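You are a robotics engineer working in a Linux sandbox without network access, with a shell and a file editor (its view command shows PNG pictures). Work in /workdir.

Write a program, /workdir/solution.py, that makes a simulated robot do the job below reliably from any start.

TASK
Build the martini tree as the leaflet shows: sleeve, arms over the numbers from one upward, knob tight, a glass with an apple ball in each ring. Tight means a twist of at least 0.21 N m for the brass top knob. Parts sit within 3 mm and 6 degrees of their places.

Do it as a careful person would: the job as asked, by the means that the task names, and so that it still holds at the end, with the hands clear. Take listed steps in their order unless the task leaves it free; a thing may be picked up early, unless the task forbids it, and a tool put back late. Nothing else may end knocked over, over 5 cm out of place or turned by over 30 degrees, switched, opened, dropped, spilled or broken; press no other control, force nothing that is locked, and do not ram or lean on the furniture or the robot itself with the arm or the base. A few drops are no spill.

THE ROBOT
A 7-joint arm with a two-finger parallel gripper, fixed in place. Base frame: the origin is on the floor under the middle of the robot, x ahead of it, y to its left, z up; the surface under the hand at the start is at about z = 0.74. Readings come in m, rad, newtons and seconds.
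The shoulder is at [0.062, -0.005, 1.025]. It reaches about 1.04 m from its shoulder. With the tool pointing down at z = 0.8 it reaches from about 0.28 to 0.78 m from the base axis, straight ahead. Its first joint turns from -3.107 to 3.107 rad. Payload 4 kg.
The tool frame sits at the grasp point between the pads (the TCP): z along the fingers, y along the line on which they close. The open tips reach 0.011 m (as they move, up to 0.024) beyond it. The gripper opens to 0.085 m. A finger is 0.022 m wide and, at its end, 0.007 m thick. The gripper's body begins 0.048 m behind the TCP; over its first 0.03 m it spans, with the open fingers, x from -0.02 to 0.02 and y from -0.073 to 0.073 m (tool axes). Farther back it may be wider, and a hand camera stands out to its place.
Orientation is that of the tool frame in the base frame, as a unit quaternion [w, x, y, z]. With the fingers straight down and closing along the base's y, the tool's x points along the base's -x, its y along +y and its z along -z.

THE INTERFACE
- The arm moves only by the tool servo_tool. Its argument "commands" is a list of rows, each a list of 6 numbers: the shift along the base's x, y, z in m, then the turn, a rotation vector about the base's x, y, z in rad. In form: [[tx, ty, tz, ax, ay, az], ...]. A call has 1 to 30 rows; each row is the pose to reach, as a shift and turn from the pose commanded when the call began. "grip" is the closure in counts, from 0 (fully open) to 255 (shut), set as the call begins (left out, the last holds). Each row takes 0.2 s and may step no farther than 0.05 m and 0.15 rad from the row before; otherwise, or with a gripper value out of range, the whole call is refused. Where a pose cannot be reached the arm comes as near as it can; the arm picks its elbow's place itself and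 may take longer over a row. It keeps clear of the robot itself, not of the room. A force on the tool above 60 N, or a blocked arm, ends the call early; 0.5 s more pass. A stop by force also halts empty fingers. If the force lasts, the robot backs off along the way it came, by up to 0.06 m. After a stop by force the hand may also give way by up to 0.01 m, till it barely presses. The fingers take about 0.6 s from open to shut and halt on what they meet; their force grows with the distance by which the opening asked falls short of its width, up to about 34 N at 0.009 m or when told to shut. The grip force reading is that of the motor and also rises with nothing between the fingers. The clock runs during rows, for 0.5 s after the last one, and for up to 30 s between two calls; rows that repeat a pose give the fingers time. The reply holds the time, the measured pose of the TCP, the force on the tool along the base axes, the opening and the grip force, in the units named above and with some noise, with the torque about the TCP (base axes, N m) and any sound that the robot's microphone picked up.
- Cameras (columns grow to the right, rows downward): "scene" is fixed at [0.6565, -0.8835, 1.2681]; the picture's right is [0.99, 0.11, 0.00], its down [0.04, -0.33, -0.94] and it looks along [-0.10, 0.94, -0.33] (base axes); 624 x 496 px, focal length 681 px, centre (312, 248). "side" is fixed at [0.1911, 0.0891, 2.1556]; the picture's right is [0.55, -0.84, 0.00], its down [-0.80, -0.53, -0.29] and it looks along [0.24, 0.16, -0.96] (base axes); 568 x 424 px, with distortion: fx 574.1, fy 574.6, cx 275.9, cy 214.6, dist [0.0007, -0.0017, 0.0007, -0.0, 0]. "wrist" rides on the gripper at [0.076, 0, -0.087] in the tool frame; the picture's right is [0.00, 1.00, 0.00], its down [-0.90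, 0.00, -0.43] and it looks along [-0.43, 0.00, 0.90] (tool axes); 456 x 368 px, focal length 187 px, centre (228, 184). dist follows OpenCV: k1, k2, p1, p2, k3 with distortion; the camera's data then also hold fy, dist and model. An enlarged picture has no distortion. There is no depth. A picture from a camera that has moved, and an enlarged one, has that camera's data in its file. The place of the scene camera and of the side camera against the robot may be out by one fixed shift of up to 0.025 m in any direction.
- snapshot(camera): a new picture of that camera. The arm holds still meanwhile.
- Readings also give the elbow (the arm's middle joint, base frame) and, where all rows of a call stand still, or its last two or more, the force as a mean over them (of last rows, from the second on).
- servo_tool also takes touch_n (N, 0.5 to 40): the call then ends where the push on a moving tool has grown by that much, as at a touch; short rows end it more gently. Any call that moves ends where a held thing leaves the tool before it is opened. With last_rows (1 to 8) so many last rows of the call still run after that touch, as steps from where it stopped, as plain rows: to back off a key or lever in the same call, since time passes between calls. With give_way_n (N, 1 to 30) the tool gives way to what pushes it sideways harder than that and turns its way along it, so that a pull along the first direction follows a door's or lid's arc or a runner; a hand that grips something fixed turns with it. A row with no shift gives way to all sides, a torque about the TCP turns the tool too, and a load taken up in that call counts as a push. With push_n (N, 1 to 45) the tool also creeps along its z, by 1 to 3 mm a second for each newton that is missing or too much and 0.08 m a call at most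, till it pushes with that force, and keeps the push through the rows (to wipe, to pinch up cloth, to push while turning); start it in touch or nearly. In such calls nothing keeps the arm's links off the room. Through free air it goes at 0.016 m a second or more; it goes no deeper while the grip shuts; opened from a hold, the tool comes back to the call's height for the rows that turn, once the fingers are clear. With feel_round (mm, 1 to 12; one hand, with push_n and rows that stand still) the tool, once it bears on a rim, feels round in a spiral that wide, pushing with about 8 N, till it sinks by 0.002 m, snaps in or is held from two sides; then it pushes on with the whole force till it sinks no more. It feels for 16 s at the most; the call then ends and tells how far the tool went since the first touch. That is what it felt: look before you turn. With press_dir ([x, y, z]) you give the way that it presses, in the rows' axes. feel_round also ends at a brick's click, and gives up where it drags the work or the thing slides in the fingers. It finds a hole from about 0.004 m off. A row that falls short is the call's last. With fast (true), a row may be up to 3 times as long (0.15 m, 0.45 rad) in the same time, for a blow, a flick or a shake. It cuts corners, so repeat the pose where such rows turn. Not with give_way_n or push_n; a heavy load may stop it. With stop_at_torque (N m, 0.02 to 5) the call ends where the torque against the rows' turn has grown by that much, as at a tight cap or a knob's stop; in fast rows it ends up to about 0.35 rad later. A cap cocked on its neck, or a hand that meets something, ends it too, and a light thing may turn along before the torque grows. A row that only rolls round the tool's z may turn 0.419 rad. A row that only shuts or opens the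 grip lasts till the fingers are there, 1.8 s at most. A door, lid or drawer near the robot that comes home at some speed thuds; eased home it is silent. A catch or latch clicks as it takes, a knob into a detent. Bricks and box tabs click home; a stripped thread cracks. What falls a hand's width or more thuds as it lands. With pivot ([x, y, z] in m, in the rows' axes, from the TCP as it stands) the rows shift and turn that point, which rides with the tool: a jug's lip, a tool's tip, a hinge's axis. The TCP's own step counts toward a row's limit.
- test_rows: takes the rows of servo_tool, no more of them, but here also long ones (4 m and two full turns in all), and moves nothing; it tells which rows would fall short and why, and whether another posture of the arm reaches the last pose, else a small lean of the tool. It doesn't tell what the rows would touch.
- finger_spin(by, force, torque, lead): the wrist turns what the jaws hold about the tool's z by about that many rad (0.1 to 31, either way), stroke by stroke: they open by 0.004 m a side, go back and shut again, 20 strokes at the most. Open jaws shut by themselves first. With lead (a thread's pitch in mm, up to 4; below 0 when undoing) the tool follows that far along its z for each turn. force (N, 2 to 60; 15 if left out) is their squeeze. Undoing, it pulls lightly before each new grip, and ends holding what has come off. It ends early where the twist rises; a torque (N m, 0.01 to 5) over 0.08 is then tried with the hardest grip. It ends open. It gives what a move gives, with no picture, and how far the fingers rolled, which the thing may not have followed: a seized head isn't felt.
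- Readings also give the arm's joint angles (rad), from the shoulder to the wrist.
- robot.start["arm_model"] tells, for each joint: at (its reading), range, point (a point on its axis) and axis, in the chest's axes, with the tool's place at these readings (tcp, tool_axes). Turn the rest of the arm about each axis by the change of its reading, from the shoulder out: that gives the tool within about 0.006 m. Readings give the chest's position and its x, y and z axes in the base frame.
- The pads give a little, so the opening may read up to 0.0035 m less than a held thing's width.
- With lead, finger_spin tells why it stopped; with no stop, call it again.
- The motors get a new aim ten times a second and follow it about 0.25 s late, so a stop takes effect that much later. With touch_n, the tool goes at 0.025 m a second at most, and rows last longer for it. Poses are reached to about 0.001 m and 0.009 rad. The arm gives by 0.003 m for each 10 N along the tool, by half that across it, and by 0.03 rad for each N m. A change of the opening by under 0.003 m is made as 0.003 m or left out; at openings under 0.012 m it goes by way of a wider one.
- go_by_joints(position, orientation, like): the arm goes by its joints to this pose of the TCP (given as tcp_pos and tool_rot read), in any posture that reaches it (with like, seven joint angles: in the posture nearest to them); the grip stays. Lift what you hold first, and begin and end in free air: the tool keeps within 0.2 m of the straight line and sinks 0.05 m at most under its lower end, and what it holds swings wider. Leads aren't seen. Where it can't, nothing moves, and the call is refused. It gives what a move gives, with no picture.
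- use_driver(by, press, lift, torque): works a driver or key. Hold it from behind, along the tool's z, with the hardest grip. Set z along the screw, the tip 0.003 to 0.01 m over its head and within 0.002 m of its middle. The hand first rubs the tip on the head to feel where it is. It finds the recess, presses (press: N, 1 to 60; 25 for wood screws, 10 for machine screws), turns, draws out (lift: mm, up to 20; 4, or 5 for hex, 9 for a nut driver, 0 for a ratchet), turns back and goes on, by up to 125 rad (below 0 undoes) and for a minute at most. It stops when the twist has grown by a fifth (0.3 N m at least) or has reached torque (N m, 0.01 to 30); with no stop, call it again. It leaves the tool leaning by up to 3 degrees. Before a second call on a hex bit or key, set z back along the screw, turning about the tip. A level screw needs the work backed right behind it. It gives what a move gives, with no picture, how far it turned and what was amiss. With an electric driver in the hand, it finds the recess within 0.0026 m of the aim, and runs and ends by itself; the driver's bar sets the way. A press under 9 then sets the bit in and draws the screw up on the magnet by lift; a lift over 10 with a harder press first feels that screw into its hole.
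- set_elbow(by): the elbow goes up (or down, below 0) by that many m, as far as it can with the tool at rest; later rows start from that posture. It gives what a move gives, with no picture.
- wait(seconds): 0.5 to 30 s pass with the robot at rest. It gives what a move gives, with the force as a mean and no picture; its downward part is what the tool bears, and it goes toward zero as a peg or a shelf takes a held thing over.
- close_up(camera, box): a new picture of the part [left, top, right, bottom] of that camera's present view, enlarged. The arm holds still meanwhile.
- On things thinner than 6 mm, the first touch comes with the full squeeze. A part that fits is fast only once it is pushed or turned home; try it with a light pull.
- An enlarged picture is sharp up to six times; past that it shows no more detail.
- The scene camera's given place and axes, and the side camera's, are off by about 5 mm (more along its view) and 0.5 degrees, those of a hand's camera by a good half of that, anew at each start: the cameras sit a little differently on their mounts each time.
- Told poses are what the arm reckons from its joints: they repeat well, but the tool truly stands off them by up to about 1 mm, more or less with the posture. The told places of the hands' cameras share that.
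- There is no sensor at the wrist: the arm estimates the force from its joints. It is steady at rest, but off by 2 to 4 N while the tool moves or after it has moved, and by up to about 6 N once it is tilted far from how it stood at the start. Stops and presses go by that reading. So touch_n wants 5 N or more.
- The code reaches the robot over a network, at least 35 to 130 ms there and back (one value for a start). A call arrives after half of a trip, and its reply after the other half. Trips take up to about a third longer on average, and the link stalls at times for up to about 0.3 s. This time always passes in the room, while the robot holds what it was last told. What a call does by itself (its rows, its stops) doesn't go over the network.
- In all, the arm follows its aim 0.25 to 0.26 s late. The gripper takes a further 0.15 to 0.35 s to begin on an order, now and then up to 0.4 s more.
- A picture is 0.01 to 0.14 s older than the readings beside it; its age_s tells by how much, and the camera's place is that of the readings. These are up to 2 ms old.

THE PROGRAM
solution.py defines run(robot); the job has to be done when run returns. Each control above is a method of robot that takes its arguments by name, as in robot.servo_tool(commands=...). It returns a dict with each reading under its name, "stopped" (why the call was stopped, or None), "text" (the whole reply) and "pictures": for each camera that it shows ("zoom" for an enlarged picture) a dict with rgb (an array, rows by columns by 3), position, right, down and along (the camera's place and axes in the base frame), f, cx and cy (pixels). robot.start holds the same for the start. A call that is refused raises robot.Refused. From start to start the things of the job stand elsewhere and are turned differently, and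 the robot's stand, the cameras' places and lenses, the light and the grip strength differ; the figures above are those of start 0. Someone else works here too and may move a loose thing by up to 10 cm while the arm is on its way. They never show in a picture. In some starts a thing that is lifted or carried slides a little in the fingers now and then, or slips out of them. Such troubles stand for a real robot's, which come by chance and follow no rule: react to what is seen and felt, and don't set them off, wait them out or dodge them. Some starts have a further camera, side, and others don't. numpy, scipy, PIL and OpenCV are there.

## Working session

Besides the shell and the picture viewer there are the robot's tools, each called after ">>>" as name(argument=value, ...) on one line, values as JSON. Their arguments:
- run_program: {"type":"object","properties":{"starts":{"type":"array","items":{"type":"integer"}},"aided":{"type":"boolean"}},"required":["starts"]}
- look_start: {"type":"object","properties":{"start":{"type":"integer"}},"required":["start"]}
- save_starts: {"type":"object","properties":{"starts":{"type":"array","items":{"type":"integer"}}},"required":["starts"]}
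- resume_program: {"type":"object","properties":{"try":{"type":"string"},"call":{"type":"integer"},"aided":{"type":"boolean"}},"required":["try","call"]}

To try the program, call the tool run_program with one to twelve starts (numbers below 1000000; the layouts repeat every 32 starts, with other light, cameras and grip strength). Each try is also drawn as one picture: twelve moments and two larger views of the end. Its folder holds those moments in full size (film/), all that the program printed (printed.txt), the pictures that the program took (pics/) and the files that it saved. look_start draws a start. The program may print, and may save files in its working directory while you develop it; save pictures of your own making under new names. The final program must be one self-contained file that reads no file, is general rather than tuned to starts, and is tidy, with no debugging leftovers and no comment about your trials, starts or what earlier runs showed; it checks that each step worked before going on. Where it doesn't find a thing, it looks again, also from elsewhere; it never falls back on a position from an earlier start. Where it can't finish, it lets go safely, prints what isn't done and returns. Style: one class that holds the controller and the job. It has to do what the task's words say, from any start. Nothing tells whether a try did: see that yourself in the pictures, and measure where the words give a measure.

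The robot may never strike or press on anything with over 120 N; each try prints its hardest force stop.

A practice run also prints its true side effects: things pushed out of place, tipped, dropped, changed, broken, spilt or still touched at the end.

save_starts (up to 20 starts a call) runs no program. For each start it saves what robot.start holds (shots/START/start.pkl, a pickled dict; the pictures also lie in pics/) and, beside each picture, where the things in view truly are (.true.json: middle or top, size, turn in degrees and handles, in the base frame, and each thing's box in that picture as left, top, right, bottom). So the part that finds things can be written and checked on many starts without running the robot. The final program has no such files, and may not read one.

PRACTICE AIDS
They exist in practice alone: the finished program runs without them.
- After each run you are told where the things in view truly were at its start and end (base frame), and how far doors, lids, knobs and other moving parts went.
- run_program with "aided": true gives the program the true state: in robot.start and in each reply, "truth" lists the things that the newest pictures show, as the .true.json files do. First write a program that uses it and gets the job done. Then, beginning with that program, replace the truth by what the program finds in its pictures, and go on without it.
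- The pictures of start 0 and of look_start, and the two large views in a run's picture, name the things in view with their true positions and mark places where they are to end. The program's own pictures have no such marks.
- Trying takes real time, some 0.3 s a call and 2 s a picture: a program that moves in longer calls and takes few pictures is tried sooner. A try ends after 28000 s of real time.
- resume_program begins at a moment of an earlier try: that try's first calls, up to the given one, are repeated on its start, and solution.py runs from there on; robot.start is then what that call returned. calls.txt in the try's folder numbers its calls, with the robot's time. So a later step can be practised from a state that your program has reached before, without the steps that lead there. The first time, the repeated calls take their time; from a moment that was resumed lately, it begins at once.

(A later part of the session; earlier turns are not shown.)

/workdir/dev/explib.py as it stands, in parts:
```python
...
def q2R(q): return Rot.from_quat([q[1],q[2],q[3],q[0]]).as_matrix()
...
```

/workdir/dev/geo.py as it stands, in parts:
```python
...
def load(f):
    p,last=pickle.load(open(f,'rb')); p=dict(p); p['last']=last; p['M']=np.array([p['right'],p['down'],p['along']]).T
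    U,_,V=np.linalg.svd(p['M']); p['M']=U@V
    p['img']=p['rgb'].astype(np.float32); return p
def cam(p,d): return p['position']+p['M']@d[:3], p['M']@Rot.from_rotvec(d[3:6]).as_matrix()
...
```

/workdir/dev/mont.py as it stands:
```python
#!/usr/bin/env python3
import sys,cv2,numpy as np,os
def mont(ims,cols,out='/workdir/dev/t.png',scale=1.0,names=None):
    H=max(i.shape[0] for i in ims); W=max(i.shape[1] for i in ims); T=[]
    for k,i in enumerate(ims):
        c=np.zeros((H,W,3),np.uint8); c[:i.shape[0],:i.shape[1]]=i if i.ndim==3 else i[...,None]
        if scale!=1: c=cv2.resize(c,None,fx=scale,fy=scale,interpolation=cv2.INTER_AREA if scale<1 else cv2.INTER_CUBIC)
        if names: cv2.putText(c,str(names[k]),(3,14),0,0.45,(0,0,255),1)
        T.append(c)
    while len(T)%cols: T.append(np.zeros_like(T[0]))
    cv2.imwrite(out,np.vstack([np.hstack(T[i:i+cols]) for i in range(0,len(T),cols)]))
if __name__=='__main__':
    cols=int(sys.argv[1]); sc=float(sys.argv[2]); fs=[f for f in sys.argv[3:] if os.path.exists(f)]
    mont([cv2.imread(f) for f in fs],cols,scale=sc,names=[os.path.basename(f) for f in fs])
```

View /workdir/dev/t.png

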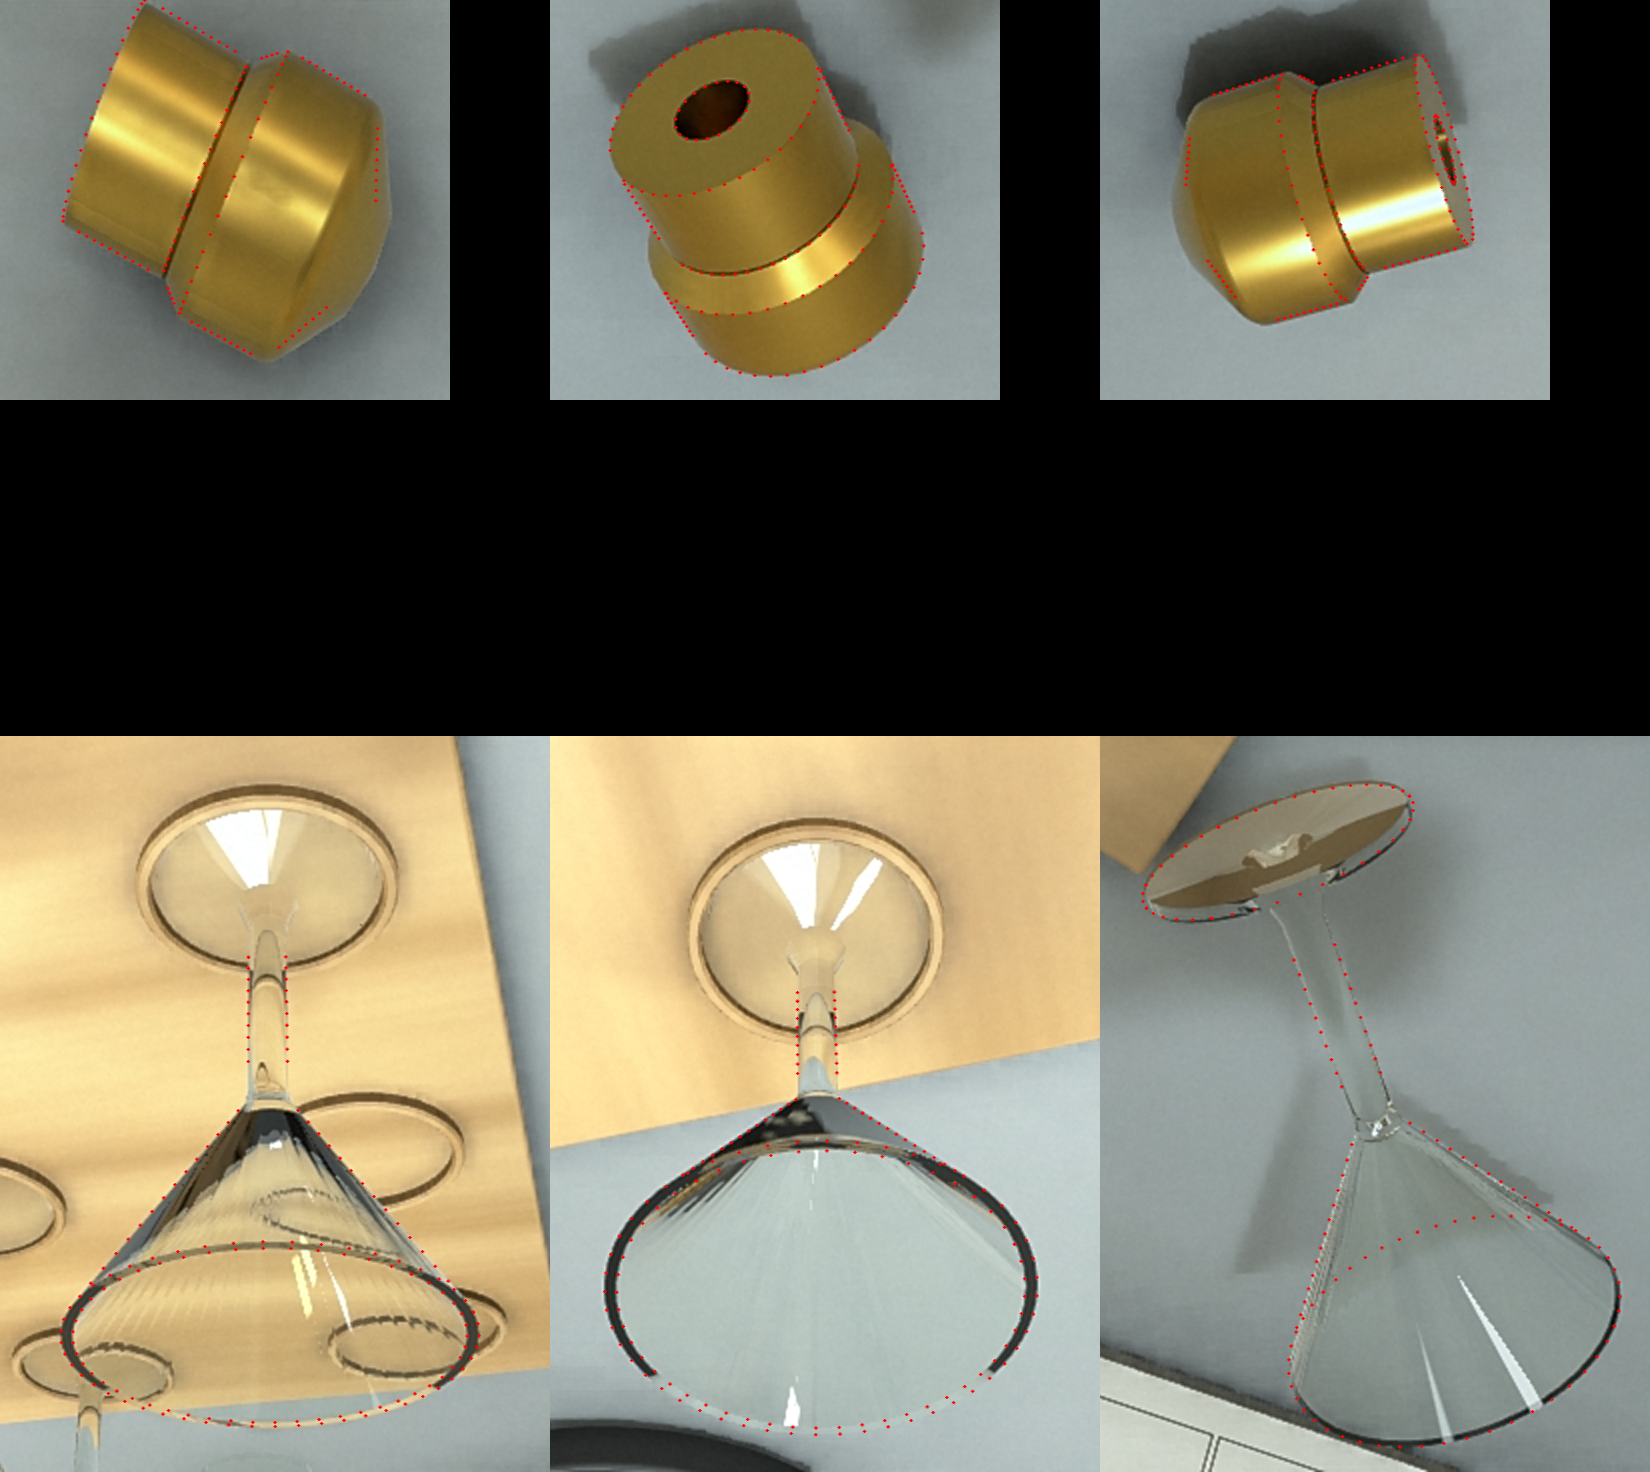

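```bash
cd /workdir
cat > dev/p1_head.py <<'EOF'
"""Builds the martini tree: sleeve, five arms, knob, five glasses and five apple balls.

Everything is found with the hand camera by fitting the parts' outlines to its pictures.  Grips and
routes are planned against what was seen, and every step is looked at before the next one begins.
Lengths are in metres, poses are 4 x 4 matrices in the base frame.
"""
from functools import lru_cache
from itertools import product
from types import SimpleNamespace as Record

import cv2
import numpy as np
from numpy.linalg import inv, norm
from scipy import ndimage
from scipy.spatial import ConvexHull, cKDTree
from scipy.spatial.transform import Rotation

DEG = np.pi / 180
UP = np.array([0.0, 0.0, 1.0])

# The room and the kit.  A part's origin is the middle of its underside (a ball's is its centre).
TABLE, BOARD = 0.740, 0.008
DISC, SHOULDER, ROD_TOP, ROD_FLAT, BORE_FLAT = 0.0145, 0.2205, 0.237, 0.0069, 0.00723
SLEEVE, HUB, HUB_RADIUS = 0.070, 0.028, 0.014
RING_AT, RING_INNER, RING_OUTER, RING_TOP, BAR = 0.085, 0.0205, 0.0245, 0.008, 0.0045
RIM, RIM_RADIUS, GLASS_WAIST, BALL, BALL_SEAT = 0.085, 0.028, 0.073, 0.011, 0.0635
PITCH_MM, TIGHT = 1.25, 0.21
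KIT = {"sleeve": 1, "arm": 5, "knob": 1, "glass": 5, "ball": 5}
PROFILES = {  # (radius, height) of the turned shapes
    "base": [(0.075, 0), (0.075, DISC - 0.0007)],
    "sleeve": [(HUB_RADIUS, 0), (HUB_RADIUS, SLEEVE)],
    "arm": [(HUB_RADIUS, 0), (HUB_RADIUS, HUB)],
    "knob": [(0.012, 0), (0.012, 0.013), (0.015, 0.016), (0.015, 0.028), (0.007, 0.0335), (0, 0.035)],
    "glass": [(0.019, 0), (0.019, 0.002), (0.005, 0.005), (0.003, 0.009), (0.003, 0.045), (RIM_RADIUS, RIM)],
    "ball": [(BALL * np.cos(a), BALL * np.sin(a)) for a in np.linspace(-np.pi / 2, np.pi / 2, 9)],
}
MIDDLE = {"base": (0, 0, DISC), "sleeve": (0, 0, SLEEVE / 2), "arm": (0.0475, 0, 0.008),
          "knob": (0, 0, 0.018), "glass": (0, 0, 0.05), "ball": (0, 0, 0)}


class Mishap(Exception):
    """A step did not go as planned; it is worth another try."""


# ---------------------------------------------------------------------------------------- geometry

def pose(origin=(0, 0, 0), axes=None):
    result = np.eye(4)
    result[:3, 3] = origin
    if axes is not None:
        result[:3, :3] = axes
    return result


def turn(axis, angle):
    """Pose or poses turned about the axis "x", "y" or "z"."""
    i, j = {"x": (1, 2), "y": (2, 0), "z": (0, 1)}[axis]
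    result = np.zeros(np.shape(angle) + (4, 4)) + np.eye(4)
    result[..., i, i] = result[..., j, j] = np.cos(angle)
    result[..., j, i] = np.sin(angle)
    result[..., i, j] = -np.sin(angle)
    return result


def shifted(start, shift=(0, 0, 0), twist=(0, 0, 0), about=None):
    """The pose after a shift and a turn about a point (its origin unless given), in base axes."""
    about = start[:3, 3] if about is None else about
    return pose(about + shift, Rotation.from_rotvec(twist).as_matrix()) @ pose(-about) @ start


def difference(start, end):
    """Shift and rotation vector that lead from one pose to the other."""
    return np.r_[end[:3, 3] - start[:3, 3], Rotation.from_matrix(end[:3, :3] @ start[:3, :3].T).as_rotvec()]


def carry(frame, points):
    return np.asarray(points) @ frame[:3, :3].T + frame[:3, 3]


def unit(vectors):
    return vectors / (norm(vectors, axis=-1, keepdims=True) + 1e-12)


def heading(angle):
    return np.stack([np.cos(angle), np.sin(angle), np.zeros_like(angle)], -1)


# ------------------------------------------------------------------------------------------ shapes

def circle(radius, height, x=0.0, gap=0.0):
    """Points and tangents, side by side, round a level circle."""
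    angles = np.linspace(gap, 2 * np.pi - gap, int(np.clip(radius * 3500, 16, 120)), endpoint=False)
    return np.c_[radius * heading(angles) + (x, 0, height), heading(angles + np.pi / 2)]


def line(start, end, step=0.0018):
    start, end = np.array(start, float), np.array(end, float)
    count = int(np.clip(norm(end - start) / step, 2, 40))
    share = (np.arange(count)[:, None] + 0.75) / (count + 0.5)
    return np.c_[start + share * (end - start), np.tile(unit(end - start), (count, 1))]


def corners(flat, height):
    """Corners of the pentagon that has a flat towards x."""
    return heading((36 + 72 * np.arange(5)) * DEG) * flat / np.cos(36 * DEG) + height * UP


def pentagon(flat, height):
    points = corners(flat, height)
    return np.vstack([line(points[i - 1], points[i], 0.0012) for i in range(5)])


def flanks(profile, eye):
    """The lines along which the eye grazes a turned shape."""
    lines = [np.zeros((0, 6))]
    for (r0, z0), (r1, z1) in zip(profile, profile[1:]):
        cosine = (r0 + (r1 - r0) / (z1 - z0) * (eye[2] - z0)) / (norm(eye[:2]) + 1e-9)
        if abs(cosine) < 0.95 and z1 - z0 > 0.0025:
            for side in (-1, 1):
                out = heading(np.arctan2(eye[1], eye[0]) + side * np.arccos(cosine))
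                lines.append(line(r0 * out + z0 * UP, r1 * out + z1 * UP))
    return np.vstack(lines)


def solid(kind, points, skin=0.0002):
    """Whether points in a part's frame lie in it, deeper than the skin."""
    x, y, z = np.moveaxis(points, -1, 0)
    radii, heights = np.transpose(PROFILES[kind])
    radius = np.hypot(x, y)
    inside = (radius < np.interp(z, heights, radii) - skin) & (z > heights[0] + skin) & (z < heights[-1] - skin)
    if kind == "arm":
        ring = np.hypot(x - RING_AT, y)
        flat = (abs(y) < BAR - skin) & (x > 0) & (x < RING_AT - RING_INNER - skin)
        flat |= (ring > RING_INNER + skin) & (ring < RING_OUTER - skin)
        inside |= flat & (z > skin) & (z < RING_TOP - skin)
    if kind == "base":
        across = radius * np.cos((np.arctan2(y, x) + 36 * DEG) % (72 * DEG) - 36 * DEG)
        inside |= (z > 0) & np.where(z < SHOULDER - skin, across < ROD_FLAT - skin,
                                     (radius < 0.004 - skin) & (z < ROD_TOP - 0.001))
    return inside


def outline(kind, eye):
    """Points and tangents on the edges of a part that an eye at this place in its frame sees."""
    profile = PROFILES[kind]
    if kind == "ball":
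        facing = Rotation.align_vectors(eye, UP)[0].as_matrix()
        rim = circle(BALL * np.sqrt(1 - (BALL / norm(eye)) ** 2), BALL ** 2 / norm(eye))
        return np.c_[rim[:, :3] @ facing.T, rim[:, 3:] @ facing.T]
    if kind == "glass":
        rims = [circle(RIM_RADIUS, RIM), circle(0.0264, RIM)[::2], circle(0.019, 0.001)[::2]]
        return np.vstack(rims + [flanks(profile[3:], eye)])
    edges = [flanks(profile, eye)] + [circle(*corner) for corner in profile[:4]]
    if kind in ("sleeve", "arm"):
        edges += [pentagon(BORE_FLAT, height) for _, height in profile]
    if kind == "knob":
        edges.append(circle(0.0043, 0))
    if kind == "arm":
        for height in (0, RING_TOP):
            edges += [circle(radius, height, RING_AT, 0.3)[::2] for radius in (RING_INNER, RING_OUTER)]
            edges += [line((0.015, y, height), (0.06, y, height)) for y in (-BAR, BAR)]
    if kind == "base":
        edges += [pentagon(ROD_FLAT, SHOULDER), circle(0.003, ROD_TOP)]
        edges += [line(top - 0.06 * UP, top, 0.003) for top in corners(ROD_FLAT, SHOULDER)]
        for angle in 72 * DEG * np.arange(5):
            marks = carry(turn("z", angle), [(x, y, DISC) for y in (-0.00095, 0.00095) for x in (0.0193, 0.0407)])
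            edges += [line(*marks[:2]), line(*marks[2:])]
    edges = np.vstack(edges)
    steps = np.r_[np.linspace(0.0006, 0.03, 24), np.linspace(0.036, 0.24 if kind == "base" else 0.08, 16)]
    rays = edges[:, None, :3] + steps[:, None] * unit(eye - edges[:, :3])[:, None]
    return edges[~solid(kind, rays).any(1)]


@lru_cache(maxsize=None)
def sketch(kind, x, y, z):
    """A fixed number of outline points for an eye in the rounded direction x, y, z."""
    edges = outline(kind, 0.45 * unit(np.array([x, y, z + 0.01])) + MIDDLE[kind])
    return edges[np.linspace(0, len(edges) - 1, 64).astype(int)]


@lru_cache(maxsize=None)
def cloud(kind):
    """Points on the surface of a part, for the planning of moves."""
    profile = np.array(PROFILES[kind])
    if kind == "base":
        profile = np.r_[profile, [(0.0085, DISC), (0.0085, SHOULDER), (0.004, SHOULDER), (0.004, ROD_TOP)]]
    if kind in ("sleeve", "arm"):
        profile = np.r_[profile, [(0.008, profile[-1, 1])]]
    length = np.r_[0, np.cumsum(norm(np.diff(profile, axis=0), axis=1))]
    along = np.union1d(length, np.arange(0, length[-1], 0.006))
    points = [circle(*(np.interp(s, length, column) for column in profile.T))[::3, :3] for s in along]
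    if kind == "arm":
        for height in (0, RING_TOP):
            points.append(circle(RING_OUTER, height, RING_AT)[::2, :3])
            points += [line((0.012, y, height), (0.062, y, height), 0.003)[:, :3] for y in (-BAR, BAR)]
    return np.vstack(points)


# -------------------------------------------------------------------------------- the hand and arm

OPEN = 0.085
POINT_DOWN = turn("y", np.pi)
SHOULDER_AT, LINKS = np.array([0.06, 0.0, 1.025]), (0.4208, 0.3144, 0.3095)
SWIVELS = np.array([0, -15, 15, -30, 30, -50, 50] * 2) * DEG


def fingertip(opening):
    """How far the fingers reach beyond the TCP."""
    return np.sqrt(0.0571 ** 2 - (opening / 2 - 0.0048) ** 2) - 0.0325


def hand_blocks(opening):
    """The hand as rows of x0, x1, y0, y1, z0, z1 and corner radius, in the tool frame with y mirrored."""
    y, tip = opening / 2, fingertip(opening)
    return np.array([
        (-0.011, 0.011, y, y + 0.008, tip - 0.038, tip, 0),                    # pad
        (-0.009, 0.009, y, y + 0.014, tip - 0.040, tip - 0.012, 0),            # back of the finger
        (-0.0195, 0.0195, y + 0.001, y + 0.018, tip - 0.058, tip - 0.038, 0),  # inner knuckle
        (-0.015, 0.015, y + 0.012, y + 0.035, tip - 0.060, tip - 0.032, 0),    # outer knuckle
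        (-0.02, 0.02, -0.01, min(y + 0.047, 0.075), -0.100, -0.048, 0),        # palm and links
        (-0.0375, 0.0375, -0.0375, 0.0375, -0.250, -0.088, 0.0375),            # housing
        (-0.048, 0.048, -0.048, 0.048, -0.360, -0.250, 0.048),                 # wrist
        (-0.053, -0.029, -0.016, 0.016, -0.123, -0.085, 0),                    # connector box
        (0.060, 0.096, -0.016, 0.016, -0.122, -0.089, 0),                      # camera
        (0.030, 0.070, -0.010, 0.010, -0.140, -0.108, 0),                      # its bracket
        (0.030, 0.075, -0.047, 0.047, -0.170, -0.142, 0),                      # the arm's sensor head
    ])


def hand_distance(points, opening):
    """Distance to the hand of points given in the tool frame."""
    blocks = hand_blocks(opening)
    low, high, rounding = blocks[:, 0:6:2], blocks[:, 1:6:2], blocks[:, 6]
    mirrored = np.c_[points[:, 0], abs(points[:, 1]), points[:, 2]][:, None]
    x, y, z = np.moveaxis(np.maximum(low - mirrored, mirrored - high), -1, 0)
    across = np.hypot(np.maximum(x + rounding, 0), np.maximum(y + rounding, 0)) - rounding
    return np.hypot(np.maximum(across, 0), np.maximum(z, 0)).min(1)


def behind_hand(eye, points, opening, margin):
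    """Whether the fingers or the palm hide these points from the eye; all in the tool frame."""
    blocks = hand_blocks(opening)[:5]
    low, high = blocks[:, 0:6:2] - margin, blocks[:, 1:6:2] + margin
    hidden = np.zeros(len(points), bool)
    for mirror in ((1, 1, 1), (1, -1, 1)):
        rays = ((points - eye) * mirror + 1e-9)[:, None]
        first, second = (low - eye * mirror) / rays, (high - eye * mirror) / rays
        enters, leaves = np.minimum(first, second).max(2), np.maximum(first, second).min(2)
        hidden |= ((enters < leaves) & (enters < 1) & (leaves > 0)).any(1)
    return hidden


def forward(joints):
    """Elbow, wrist centre and tool pose for joint angles."""
    q = np.moveaxis(np.asarray(joints), -1, 0)
    elbow = pose(SHOULDER_AT) @ turn("z", q[0]) @ turn("y", q[1]) @ pose(LINKS[0] * UP)
    wrist = elbow @ turn("z", -q[2]) @ turn("y", q[3]) @ pose(LINKS[1] * UP)
    tool = wrist @ turn("z", -q[4]) @ turn("y", q[5]) @ turn("z", np.pi - q[6]) @ pose(LINKS[2] * UP)
    return elbow[..., :3, 3], wrist[..., :3, 3], tool


def inverse(tools):
    """Joint angles for tool poses: one set for each swivel of the elbow and each flip of the wrist."""
    tools = np.asarray(tools)[..., None, :, :]
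    upper, lower, hand = LINKS
    wrist = tools[..., :3, 3] - hand * tools[..., :3, 2] - SHOULDER_AT
    span, out = np.clip(norm(wrist, axis=-1, keepdims=True), 0.15, upper + lower - 1e-5), unit(wrist)
    up = unit(UP - out * out[..., 2:])
    along = (span ** 2 + upper ** 2 - lower ** 2) / (2 * span)
    bulge = np.cos(SWIVELS)[:, None] * up + np.sin(SWIVELS)[:, None] * np.cross(out, up)
    elbow = along * out + np.sqrt(upper ** 2 - along ** 2) * bulge
    q1, q2 = np.arctan2(elbow[..., 1], elbow[..., 0]), np.arccos(np.clip(elbow[..., 2] / upper, -1, 1))
    axes = turn("z", q1) @ turn("y", q2)
    forearm = np.einsum("...ji,...j->...i", axes[..., :3, :3], unit(span * out - elbow))
    q3, q4 = -np.arctan2(forearm[..., 1], forearm[..., 0]), np.arccos(np.clip(forearm[..., 2], -1, 1))
    rest = np.swapaxes(axes @ turn("z", -q3) @ turn("y", q4), -1, -2) @ tools @ turn("z", np.pi)
    flip = np.repeat([1, -1], len(SWIVELS) // 2)
    q5 = -np.arctan2(flip * rest[..., 1, 2], flip * rest[..., 0, 2])
    q7 = -np.arctan2(flip * rest[..., 2, 1], -flip * rest[..., 2, 0])
    return np.stack([q1, q2, q3, q4, q5, flip * np.arccos(np.clip(rest[..., 2, 2], -1, 1)), q7], -1)

EOF
cat > dev/t_hand.py <<'EOF'
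import sys; sys.path.insert(0,'/workdir/dev')
from p1_head import *
import geo,pickle
from mont import mont
q=np.array([0.3,0.6,0.2,1.3,0.3,1.2,1.0]); e,w,T=forward(q); Q=inverse(T); print(Q[:3].round(2), abs(forward(Q)[2]-T).max())
print(forward([0.407, 0.478, -0.279, 1.337, 0.131, 1.346, 2.454]))
par=pickle.load(open('/workdir/dev/par.pkl','rb')); d=np.array([par[k] for k in 'dx dy dz da db dc'.split()])
ims=[]
for g in [0,120,180,230]:
    p=geo.load(f'/workdir/runs/004_start3/w{g}.pkl'); c,M=geo.cam(p,d); tool=pose(p['last']['tcp_pos'],geo.q2R(p['last']['tool_rot']))
    v,u=np.mgrid[0:736,0:912]; r=np.c_[((u.ravel()+.5)/2-228)/186.9,((v.ravel()+.5)/2-184)/186.9,np.ones(u.size)]@M.T+c
    h=behind_hand(carry(inv(tool),c),carry(inv(tool),r),p['last']['gripper_width'],0).reshape(736,912)
    im=cv2.resize(((p['rgb'][:,:,::-1]/255)**.6*255).astype(np.uint8),None,fx=2,fy=2,interpolation=cv2.INTER_CUBIC)
    im[cv2.morphologyEx(h.astype(np.uint8),cv2.MORPH_GRADIENT,np.ones((2,2)))>0]=(0,0,255); ims.append(im[380:])
mont(ims,2)
EOF
cd dev; python3 t_hand.py
```

```text
[[ 0.19  0.59  0.    1.3   0.42  1.23  0.91]
 [ 0.42  0.62  0.41  1.3   0.16  1.18  1.1 ]
 [-0.04  0.62 -0.41  1.3   0.66  1.32  0.75]] 9.063860773039778e-13
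(array([0.2378, 0.0766, 1.3986]), array([0.4749, 0.2706, 1.3281]), array([[-1.    ,  0.0019, -0.0009,  0.4747],
       [ 0.0019,  1.    , -0.0015,  0.2701],
       [ 0.0009, -0.0015, -1.    ,  1.0186],
       [ 0.    ,  0.    ,  0.    ,  1.    ]]))
```

View /workdir/dev/t.png

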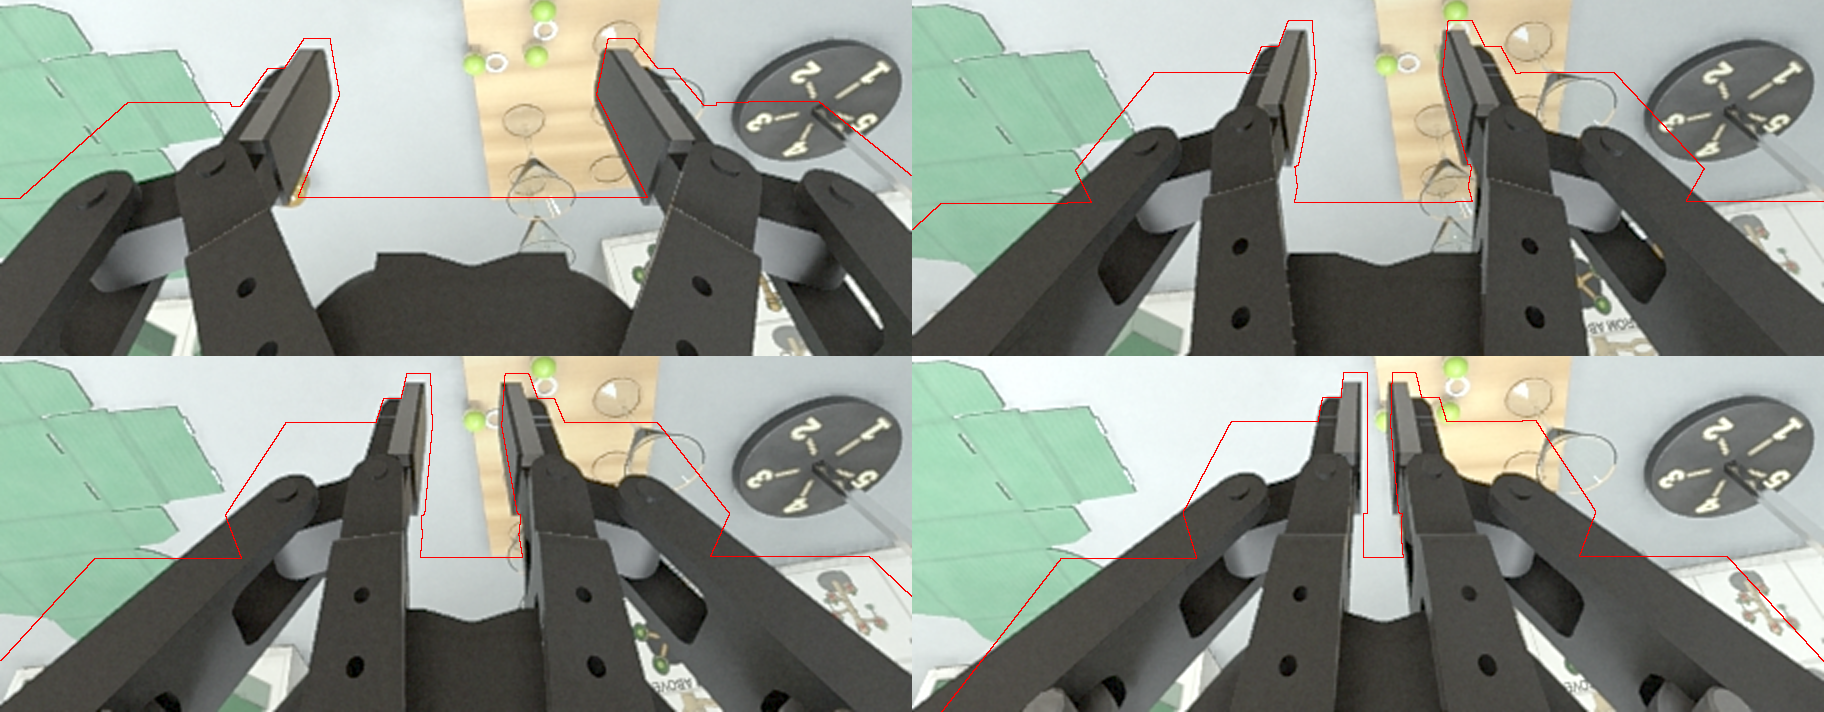

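```bash
cd /workdir/dev; python3 - <<'EOF'
s=open('p1_head.py').read()
s=s.replace("""        (-0.011, 0.011, y, y + 0.008, tip - 0.038, tip, 0),                    # pad
        (-0.009, 0.009, y, y + 0.014, tip - 0.040, tip - 0.012, 0),            # back of the finger
        (-0.0195, 0.0195, y + 0.001, y + 0.018, tip - 0.058, tip - 0.038, 0),  # inner knuckle
        (-0.015, 0.015, y + 0.012, y + 0.035, tip - 0.060, tip - 0.032, 0),    # outer knuckle
""","""        (-0.011, 0.011, y, y + 0.008, tip - 0.038, tip, 0),                    # pad
        (-0.009, 0.009, y, y + 0.014, tip - 0.040, tip - 0.012, 0),            # back of the finger
        (-0.0195, 0.0195, y + 0.001, y + 0.016, tip - 0.058, tip - 0.040, 0),  # inner knuckle
        (-0.015, 0.015, y + 0.012, y + 0.033, tip - 0.060, tip - 0.038, 0),    # outer knuckle
""")
s+='''
def postures(paths, current):
    """For each path of tool poses: the best joint angles along it and their cost (inf: out of reach)."""
    q = inverse(paths)
    room = np.minimum(JOINT_LIMITS - abs(q), np.inf)
    room[..., 3] = np.minimum(room[..., 3], q[..., 3] - 0.1)
    room[..., 5] = np.minimum(room[..., 5], abs(q[..., 5]) - 0.1)
    room = room.min(1)
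    cost = 0.6 * abs(SWIVELS) + 3 * np.maximum(0.45 - room, 0).sum(-1) + 0.06 * abs(q[:, 0] - current).sum(-1)
    cost += 0.4 * (q[:, 0, :, 5] < 0)
    cost[(room.min(-1) < 0.12) | (abs(np.diff(q, axis=1)) > 1.2).any((1, 3))] = np.inf
    best, index = cost.argmin(1), np.arange(len(q))
    return q[index, :, best], cost[index, best]


# ---------------------------------------------------------------------------------------- pictures

def project(view, points):
    """Column and row of points in a view."""
    local = (points - view.camera[:3, 3]) @ view.camera[:3, :3]
    return view.focal * local[..., :2] / np.maximum(local[..., 2:], 1e-3) + view.centre


def in_sight(view, points, border=3, margin=0.001):
    """Whether points are in the picture and not behind the hand."""
    pixels = project(view, points)
    seen = ((pixels > border) & (pixels < np.array(view.image.shape[1::-1]) - 1 - border)).all(1)
    local = inv(view.tool)
    seen[seen] = ~behind_hand(carry(local, view.camera[:3, 3]), carry(local, points[seen]), view.opening, margin)
    return seen


def sample(image, pixels):
    """Interpolated values of an image at an array of columns and rows."""
    flat = pixels.reshape(len(pixels), -1, 2).astype(np.float32)
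    values = cv2.remap(image, flat[..., 0], flat[..., 1], cv2.INTER_LINEAR, borderMode=cv2.BORDER_REPLICATE)
    return values.reshape(pixels.shape[:-1] + image.shape[2:])

'''
s=s.replace('SWIVELS = np.array','JOINT_LIMITS = np.array([3.054, 2.199, 3.054, 2.53, 3.054, 2.042, 3.054])\nSWIVELS = np.array').replace("np.minimum(JOINT_LIMITS - abs(q), np.inf)","JOINT_LIMITS - abs(q)")
open('p1_head.py','w').write(s)
EOF
cat > p3_move.py <<'EOF'

class MartiniTreeBuilder:
    """The controller and the job."""

    def __init__(self, robot):
        self.robot = robot
        self.read(robot.start)
        self.lens = robot.start["pictures"]["wrist"]
        self.told_mount = inv(self.tool) @ self.told_camera(self.lens)
        self.mount_error = np.eye(4)
        self.base = None
        self.things = []
        self.held = None
        self.boards = []
        self.fixtures = np.zeros((0, 3))
        self.floor = TABLE + 0.3  # all below counts as taken until the table has been surveyed
        self.random = np.random.default_rng(0)

    # ------------------------------------------------------------------------------------- moving

    def read(self, reply):
        """Takes over the readings of a reply and tells why the call was stopped, if it was."""
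        self.reply = reply
        self.tool = pose(reply["tcp_pos"], Rotation.from_quat(np.roll(reply["tool_rot"], -1)).as_matrix())
        self.joints = np.array(reply["joint angles"])
        self.opening = reply["gripper_width"]
        return reply["stopped"]

    def slide(self, target, step=0.02, rest=1, **options):
        """Moves the tool straight to a pose."""
        change = difference(self.tool, target)
        count = int(np.clip(np.ceil(max(norm(change[:3]) / step, norm(change[3:]) / 0.08)), 1, 30 - rest))
        shares = np.r_[np.arange(1, count + 1) / count, np.ones(rest)]
        return self.read(self.robot.servo_tool(commands=np.outer(shares, change).tolist(), **options))

    def set_opening(self, width):
        counts = int(np.clip(round((0.0851 - width) / 0.000333), 0, 255))
        self.read(self.robot.servo_tool(commands=[[0.0] * 6], grip=counts))

    def obstacles(self, *ignored):
        """A search tree over the points of all that is known to stand about."""
        things = [thing for thing in [self.base] + self.things
                  if thing and thing is not self.held and not any(thing is other for other in ignored)]
        points = [carry(thing.pose, cloud(thing.kind)) for thing in things]
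        return cKDTree(np.vstack(points + [self.fixtures, SHOULDER_AT]))

    def ground(self, points):
        """Height of the table or the board under points."""
        heights = np.full(len(points), TABLE)
        for board in self.boards:
            heights[(abs(carry(inv(board.pose), points)[:, :2]) < board.half).all(1)] = TABLE + BOARD
        return heights

    def clearance(self, tools, opening, obstacles, load=None, enough=0.04):
        """The least distance from the hand, and from a load given in its frame, to the surroundings."""
        blocks = hand_blocks(opening)
        extremes = np.array([(x, side * y, z) for block in blocks for x, y, z, side in
                             product(block[0:2], block[3:4], block[4:6], (-1, 1))])
        low, high = extremes.min(0) - enough, extremes.max(0) + enough
        least = enough
        for tool in tools:
            outermost = carry(tool, extremes)
            least = min(least, (outermost[:, 2] - np.maximum(self.floor, self.ground(outermost))).min())
            points = carry(inv(tool), obstacles.data)
            points = points[((points > low) & (points < high)).all(1)]
            if len(points):
                least = min(least, hand_distance(points, opening).min())
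            if load is not None:
                points = carry(tool, load)
                least = min(least, obstacles.query(points, distance_upper_bound=enough)[0].min(),
                            (points[:, 2] - self.ground(points)).min())
            if least <= 0:
                break
        return least

    def arm_is_clear(self, joints, obstacles):
        """Whether the forearm keeps away from the surroundings."""
        elbow, wrist, _ = forward(joints)
        points = np.linspace(elbow, wrist, 6).reshape(-1, 3)
        return (points[:, 2].min() > TABLE + 0.075
                and obstacles.query(points, distance_upper_bound=0.08)[0].min() > 0.075)

    def travel(self, tool, joints):
        """Takes the arm to a tool pose and posture by joint moves that keep clear of everything."""
        obstacles = self.obstacles()
        load = carry(self.held.grip, cloud(self.held.kind)) if self.held else None
        ends = forward([self.joints, joints])[2]
        margins = [0.8 * self.clearance([end], self.opening, obstacles, load) for end in ends]

        def free(first, second):
            q = np.linspace(first, second, 3 + int((abs(second - first) @ [8, 8, 6, 6, 4, 4, 2]) * 4))
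            tools = forward(q)[2]
            places = tools[:, :3, 3]
            off_line = norm(places - np.linspace(places[0], places[-1], len(q)), axis=1).max()
            if off_line > 0.17 or places[:, 2].min() < min(places[[0, -1], 2]) - 0.04:
                return False
            needed = np.min([margin + 0.25 * norm(places - end[:3, 3], axis=1)
                             for margin, end in zip(margins, ends)], 0).clip(None, 0.03)
            order = np.argsort(places[:, 2])
            return self.arm_is_clear(q, obstacles) and all(
                self.clearance([tools[i]], self.opening, obstacles, load) >= needed[i] for i in order)

        for stops in self.routes(self.joints, joints):
            if all(free(first, second) for first, second in zip(stops, stops[1:])):
                break
        else:
            raise Mishap("found no free route")
        for q, target in zip(stops[1:], list(forward(stops)[2][1:-1]) + [tool]):
            orientation = np.roll(Rotation.from_matrix(target[:3, :3]).as_quat(), 1)
            try:
                reply = self.robot.go_by_joints(position=target[:3, 3].tolist(),
                                                orientation=orientation.tolist(), like=q.tolist())
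            except self.robot.Refused as refusal:
                raise Mishap(f"a move was refused: {refusal}") from refusal
            if self.read(reply):
                raise Mishap(f"a move was stopped: {reply['stopped']}")

    def routes(self, start, goal):
        """Lists of postures from start to goal, the simple and low ones first."""
        def raised(q, height):
            wrist = forward(q)[1] + height * UP - SHOULDER_AT
            wrist *= min(1, 0.71 / norm(wrist))
            tool = shifted(forward(q)[2], wrist + SHOULDER_AT - forward(q)[1])
            options = inverse(tool).clip(0.1 - JOINT_LIMITS, JOINT_LIMITS - 0.1)
            return options[abs(options - q).sum(1).argmin()]

        yield [start, goal]
        for height in (0.0, 0.06, 0.12, 0.2, 0.3):
            yield [start, raised((start + goal) / 2, height), goal]
            if height:
                first, last = raised(start, height), raised(goal, height)
                yield [start, first, goal]
                yield [start, last, goal]
                yield [start, first, last, goal]
                yield [start, first, raised((first + last) / 2, 0.03), last, goal]
        for _ in range(40):
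            first, last = (raised(q, self.random.uniform(0.03, 0.3)) for q in (start, goal))
            between = np.linspace(first, last, 4)[1:3] + self.random.normal(0, 0.2, (2, 7))
            yield [start, first, *(raised(q, 0.05) for q in between), last, goal]

    # ------------------------------------------------------------------------------------ looking

    @staticmethod
    def told_camera(picture):
        axes = np.column_stack([picture["right"], picture["down"], picture["along"]])
        return pose(picture["position"], Rotation.from_matrix(axes).as_matrix())

    def make_view(self, picture):
        image = picture["rgb"].astype(np.float32)
        told = self.told_camera(picture)
        return Record(image=image, told=told, camera=told @ self.mount_error, focal=picture["f"],
                      centre=np.array([picture["cx"], picture["cy"]]) - 0.5, tool=self.tool, opening=self.opening)

    def enlarge(self, box):
        return self.robot.close_up(camera="wrist", box=[int(round(edge)) for edge in box])["pictures"]["zoom"]

    def close_up(self, points, border=0.01):
        """An enlarged view that holds these points and a border round them."""
        size = np.array(self.lens["rgb"].shape[1::-1])
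        eye = Record(camera=self.tool @ self.told_mount @ self.mount_error, focal=self.lens["f"], centre=size / 2)
        pixels = project(eye, points).clip(0, size)
        border = border * eye.focal / norm(points - eye.camera[:3, 3], axis=1).min()
        extent = size * np.clip(((np.ptp(pixels, axis=0) + 2 * border) / size).max(), 1 / 6, 1)
        corner = ((pixels.min(0) + pixels.max(0) - extent) / 2).clip(0, size - extent)
        return self.make_view(self.enlarge(np.r_[corner, corner + extent]))

    def panorama(self, zoom=3):
        """One large view, put together from enlarged pictures of all that the fingers leave free."""
        height, width = self.lens["rgb"].shape[:2]
        rows = int(np.ceil(0.6 * zoom))
        image = np.zeros((rows * height - zoom, zoom * width, 3), np.uint8)
        whole = {"f": zoom * self.lens["f"], "cx": zoom * self.lens["cx"], "cy": zoom * self.lens["cy"]}
        for column, row in product(range(zoom), range(rows)):
            tile = self.enlarge(np.array([column, row, column + 1, row + 1]) * [width, height, width, height] / zoom)
            scale = whole["f"] / tile["f"]
            warp = np.array([[scale, 0, whole["cx"] - 0.5 - scale * (tile["cx"] - 0.5)],
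                             [0, scale, whole["cy"] - 0.5 - scale * (tile["cy"] - 0.5)]])
            part = cv2.warpAffine(tile["rgb"], warp, image.shape[1::-1], flags=cv2.INTER_CUBIC,
                                  borderMode=cv2.BORDER_REPLICATE)
            image[row * height:, column * width:] = part[row * height:, column * width:]
        return self.make_view({**tile, **whole, "rgb": image})

    def go_to_see(self, point, offset, across=None):
        """Aims the camera at a point from about this offset, its rows running along `across` if given."""
        inward = unit((SHOULDER_AT - point) * (1, 1, 0))
        tools, costs = [], []
        for pull, scale, roll in product((0, 0.15, 0.3, 0.5, 0.75, 1), (1, 1.2, 1.5), np.arange(12) * 30 * DEG):
            eye = point + scale * norm(offset) * unit(unit(offset) + pull * inward)
            ray = unit(point - eye)
            right = unit(np.cross(np.cross(ray, heading(roll)), ray))
            camera = pose(eye, np.column_stack([right, np.cross(ray, right), ray])) @ turn("x", -18 * DEG)
            tools.append(camera @ inv(self.told_mount))
            costs.append(3 * pull + 3 * (scale - 1) + (0 if across is None else 3 - 3 * (right @ across) ** 2))
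        joints, effort = postures(np.array(tools)[:, None], self.joints)
        obstacles = self.obstacles()
        for i in np.argsort(effort + costs):
            if np.isinf(effort[i]):
                break
            if self.clearance([tools[i]], self.opening, obstacles) > 0.025 and self.arm_is_clear(joints[i], obstacles):
                return self.travel(tools[i], joints[i, 0])
        raise Mishap("found no place to look from")
EOF
cat > collect.py <<'EOF'
import sys,pickle,time
src=open('/workdir/dev/p1_head.py').read()+open('/workdir/dev/p3_move.py').read()
exec(compile(src,'tree','exec'))
def dump(v,name):
    d=dict(vars(v)); d['image']=cv2.imencode('.png',v.image.astype(np.uint8))[1]; pickle.dump(d,open(name+'.pkl','wb'))
def run(robot):
    t0=time.time()
    b=MartiniTreeBuilder(robot); T=robot.start['truth']
    b.slide(shifted(b.tool,(0,0,max(0,1.12-b.tool[2,3]))))
    for i,az in enumerate((-25,25,75)):
        h=heading(np.array(az*DEG))
        b.go_to_see(0.58*h+TABLE*UP,-0.22*h+0.55*UP,np.cross(UP,h)); dump(b.panorama(2),f'over{i}')
    base=np.array([t['centre'] for t in T if 'base' in t['name']][0])*(1,1,0)+TABLE*UP
    A=np.median([t['centre'] for t in T if 'arm' in t['name']],0); G=np.mean([t['centre'] for t in T if 'ball' in t['name'] or 'glass' in t['name']],0)
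    u=unit((A-G)*(1,1,0)); n=np.cross(u,UP); n*=np.sign(n@base)
    k=0
    for s,d,back in [(0.33,0,0.2),(0,0,0.2),(-0.33,0.02,0.2),(-0.40,0.08,0.03),(-0.15,0.05,0.03),(0.15,0.02,0.03),(0.38,0.02,0.03)]:
        b.go_to_see(base+s*u+d*n,-back*n+0.46*UP,u); dump(b.panorama(3),f'surv{k}'); k+=1
    pts=carry(pose(base),cloud('base'))
    for i,a in enumerate((-100,0,100)):
        h=carry(turn('z',a*DEG),-n)
        b.go_to_see(base+0.05*UP,0.12*h+0.4*UP,np.cross(UP,h)); b.read(robot.wait(seconds=0.5)); dump(b.close_up(pts),f'cal{i}')
        if i==1:
            for j,w in enumerate((0.085,0.056,0.028)):
                if j: b.set_opening(w)
                y=b.opening/2; tip=fingertip(b.opening)
                for side in ((-1,1) if j<2 else (0,)):
                    P=[(x,yy,z) for x in (-.011,.011) for z in (tip,tip-.038) for yy in ((side*y,) if side else (-y,y))]
                    dump(b.close_up(carry(b.tool,P),0.006),f'fin{j}_{side+1}')
            b.set_opening(0.085)
    print(round(time.time()-t0))
EOF
cp collect.py ../solution.py
```

```text
(no output)
```

>>> run_program(starts=[3,20], aided=true)

```text
start 3: the program crashed; ended at 31 s after 15 calls; force stops 0; side effects: none; picture: runs/006_start3/film.png
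truly, at the start (base frame, m): martini tree base middle [0.492, 0.282, 0.858], turned -90.0 degrees; long brass sleeve middle [0.323, 0.409, 0.783], turned 16.0 degrees; brass tree arm middle [0.107, 0.416, 0.762], turned 112.0 degrees; tasting glass middle [0.809, 0.213, 0.782], turned -19.0 degrees; apple ball middle [0.498, 0.023, 0.759], turned -46.0 degrees; brass tree arm middle [0.188, 0.443, 0.762], turned 131.0 degrees; tasting glass middle [0.652, 0.27, 0.763], turned 3.0 degrees; apple ball middle [0.607, 0.01, 0.759], turned 179.0 degrees; brass tree arm middle [0.235, 0.484, 0.762], turned 131.0 degrees; tasting glass middle [0.557, 0.067, 0.79], turned -46.0 degrees; apple ball middle [0.57, -0.016, 0.759], turned 180.0 degrees; brass tree arm middle [0.282, 0.524, 0.762], turned 131.0 degrees; tasting glass middle [0.742, 0.122, 0.79], turned -46.0 degrees; apple ball middle [0.591, -0.086, 0.759], turned 50.0 degrees; brass tree arm middle [0.337, 0.687, 0.754], turned -171.0 degrees; tasting glass middle [0.681, 0.062, 0.79], turned -46.0 degrees
truly, at the end (base frame, m): martini tree base middle [0.492, 0.282, 0.858], turned -90.0 degrees; long brass sleeve middle [0.323, 0.409, 0.783], turned 16.0 degrees; brass tree arm middle [0.107, 0.416, 0.762], turned 112.0 degrees; tasting glass middle [0.809, 0.213, 0.782], turned -19.0 degrees; apple ball middle [0.498, 0.023, 0.759], turned -46.0 degrees; brass tree arm middle [0.188, 0.443, 0.762], turned 131.0 degrees; tasting glass middle [0.652, 0.27, 0.763], turned 3.0 degrees; apple ball middle [0.607, 0.01, 0.759], turned 179.0 degrees; brass tree arm middle [0.235, 0.484, 0.762], turned 131.0 degrees; tasting glass middle [0.557, 0.067, 0.79], turned -46.0 degrees; apple ball middle [0.57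, -0.016, 0.759], turned 180.0 degrees; brass tree arm middle [0.282, 0.524, 0.762], turned 131.0 degrees; tasting glass middle [0.742, 0.122, 0.79], turned -46.0 degrees; apple ball middle [0.591, -0.086, 0.759], turned 50.0 degrees; brass tree arm middle [0.337, 0.687, 0.754], turned -171.0 degrees; tasting glass middle [0.681, 0.062, 0.79], turned -46.0 degrees
Traceback (most recent call last):
  File "tree", line 431, in travel
Refused: it found no way there; nothing moved

The above exception was the direct cause of the following exception:

Traceback (most recent call last):
  File "solution.py", line 12, in run
    b.go_to_see(0.58*h+TABLE*UP,-0.22*h+0.55*UP,np.cross(UP,h)); dump(b.panorama(2),f'over{i}')
    ~~~~~~~~~~~^^^^^^^^^^^^^^^^^^^^^^^^^^^^^^^^^^^^^^^^^^^^^^^^
  File "tree", line 520, in go_to_see
  File "tree", line 434, in travel
<run_path>.Mishap: a move was refused: it found no way there; nothing moved

start 20: the program crashed; ended at 32 s after 16 calls; force stops 0; side effects: none; picture: runs/006_start20/film.png
truly, at the start (base frame, m): martini tree base middle [0.319, 0.493, 0.858], turned 180.0 degrees; long brass sleeve middle [0.13, 0.641, 0.783], turned -94.0 degrees; brass tree arm middle [-0.026, 0.621, 0.762], turned 136.0 degrees; tasting glass middle [0.515, 0.436, 0.79], turned -47.0 degrees; apple ball middle [0.369, 0.259, 0.759], turned 49.0 degrees; brass tree arm middle [0.017, 0.666, 0.762], turned 136.0 degrees; tasting glass middle [0.453, 0.378, 0.79], turned -47.0 degrees; apple ball middle [0.452, 0.218, 0.759], turned 146.0 degrees; brass tree arm middle [0.059, 0.711, 0.762], turned 136.0 degrees; tasting glass middle [0.391, 0.32, 0.79], turned -47.0 degrees; apple ball middle [0.406, 0.173, 0.759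], turned 143.0 degrees; brass tree arm middle [0.102, 0.756, 0.762], turned 136.0 degrees; tasting glass middle [0.67, 0.413, 0.763], turned 40.0 degrees; apple ball middle [0.424, 0.292, 0.759], turned 156.0 degrees; brass tree arm middle [0.183, 0.872, 0.759], turned 67.0 degrees; tasting glass middle [0.514, 0.313, 0.79], turned -47.0 degrees
truly, at the end (base frame, m): martini tree base middle [0.319, 0.493, 0.858], turned 180.0 degrees; long brass sleeve middle [0.13, 0.641, 0.783], turned -94.0 degrees; brass tree arm middle [-0.026, 0.621, 0.762], turned 136.0 degrees; tasting glass middle [0.515, 0.436, 0.79], turned -47.0 degrees; apple ball middle [0.369, 0.259, 0.759], turned 49.0 degrees; brass tree arm middle [0.017, 0.666, 0.762], turned 136.0 degrees; tasting glass middle [0.453, 0.378, 0.79], turned -47.0 degrees; apple ball middle [0.452, 0.218, 0.759], turned 146.0 degrees; brass tree arm middle [0.059, 0.711, 0.762], turned 136.0 degrees; tasting glass middle [0.391, 0.32, 0.79], turned -47.0 degrees; apple ball middle [0.406, 0.173, 0.759], turned 143.0 degrees; brass tree arm middle [0.102, 0.756, 0.762], turned 136.0 degrees; tasting glass middle [0.67, 0.413, 0.763], turned 40.0 degrees; apple ball middle [0.424, 0.292, 0.759], turned 156.0 degrees; brass tree arm middle [0.183, 0.872, 0.759], turned 67.0 degrees; tasting glass middle [0.514, 0.313, 0.79], turned -47.0 degrees
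Traceback (most recent call last):
  File "tree", line 431, in travel
Refused: it found no way there; nothing moved

The above exception was the direct cause of the following exception:

Traceback (most recent call last):
  File "solution.py", line 12, in run
    b.go_to_see(0.58*h+TABLE*UP,-0.22*h+0.55*UP,np.cross(UP,h)); dump(b.panorama(2),f'over{i}')
    ~~~~~~~~~~~^^^^^^^^^^^^^^^^^^^^^^^^^^^^^^^^^^^^^^^^^^^^^^^^
  File "tree", line 520, in go_to_see
  File "tree", line 434, in travel
<run_path>.Mishap: a move was refused: it found no way there; nothing moved
```

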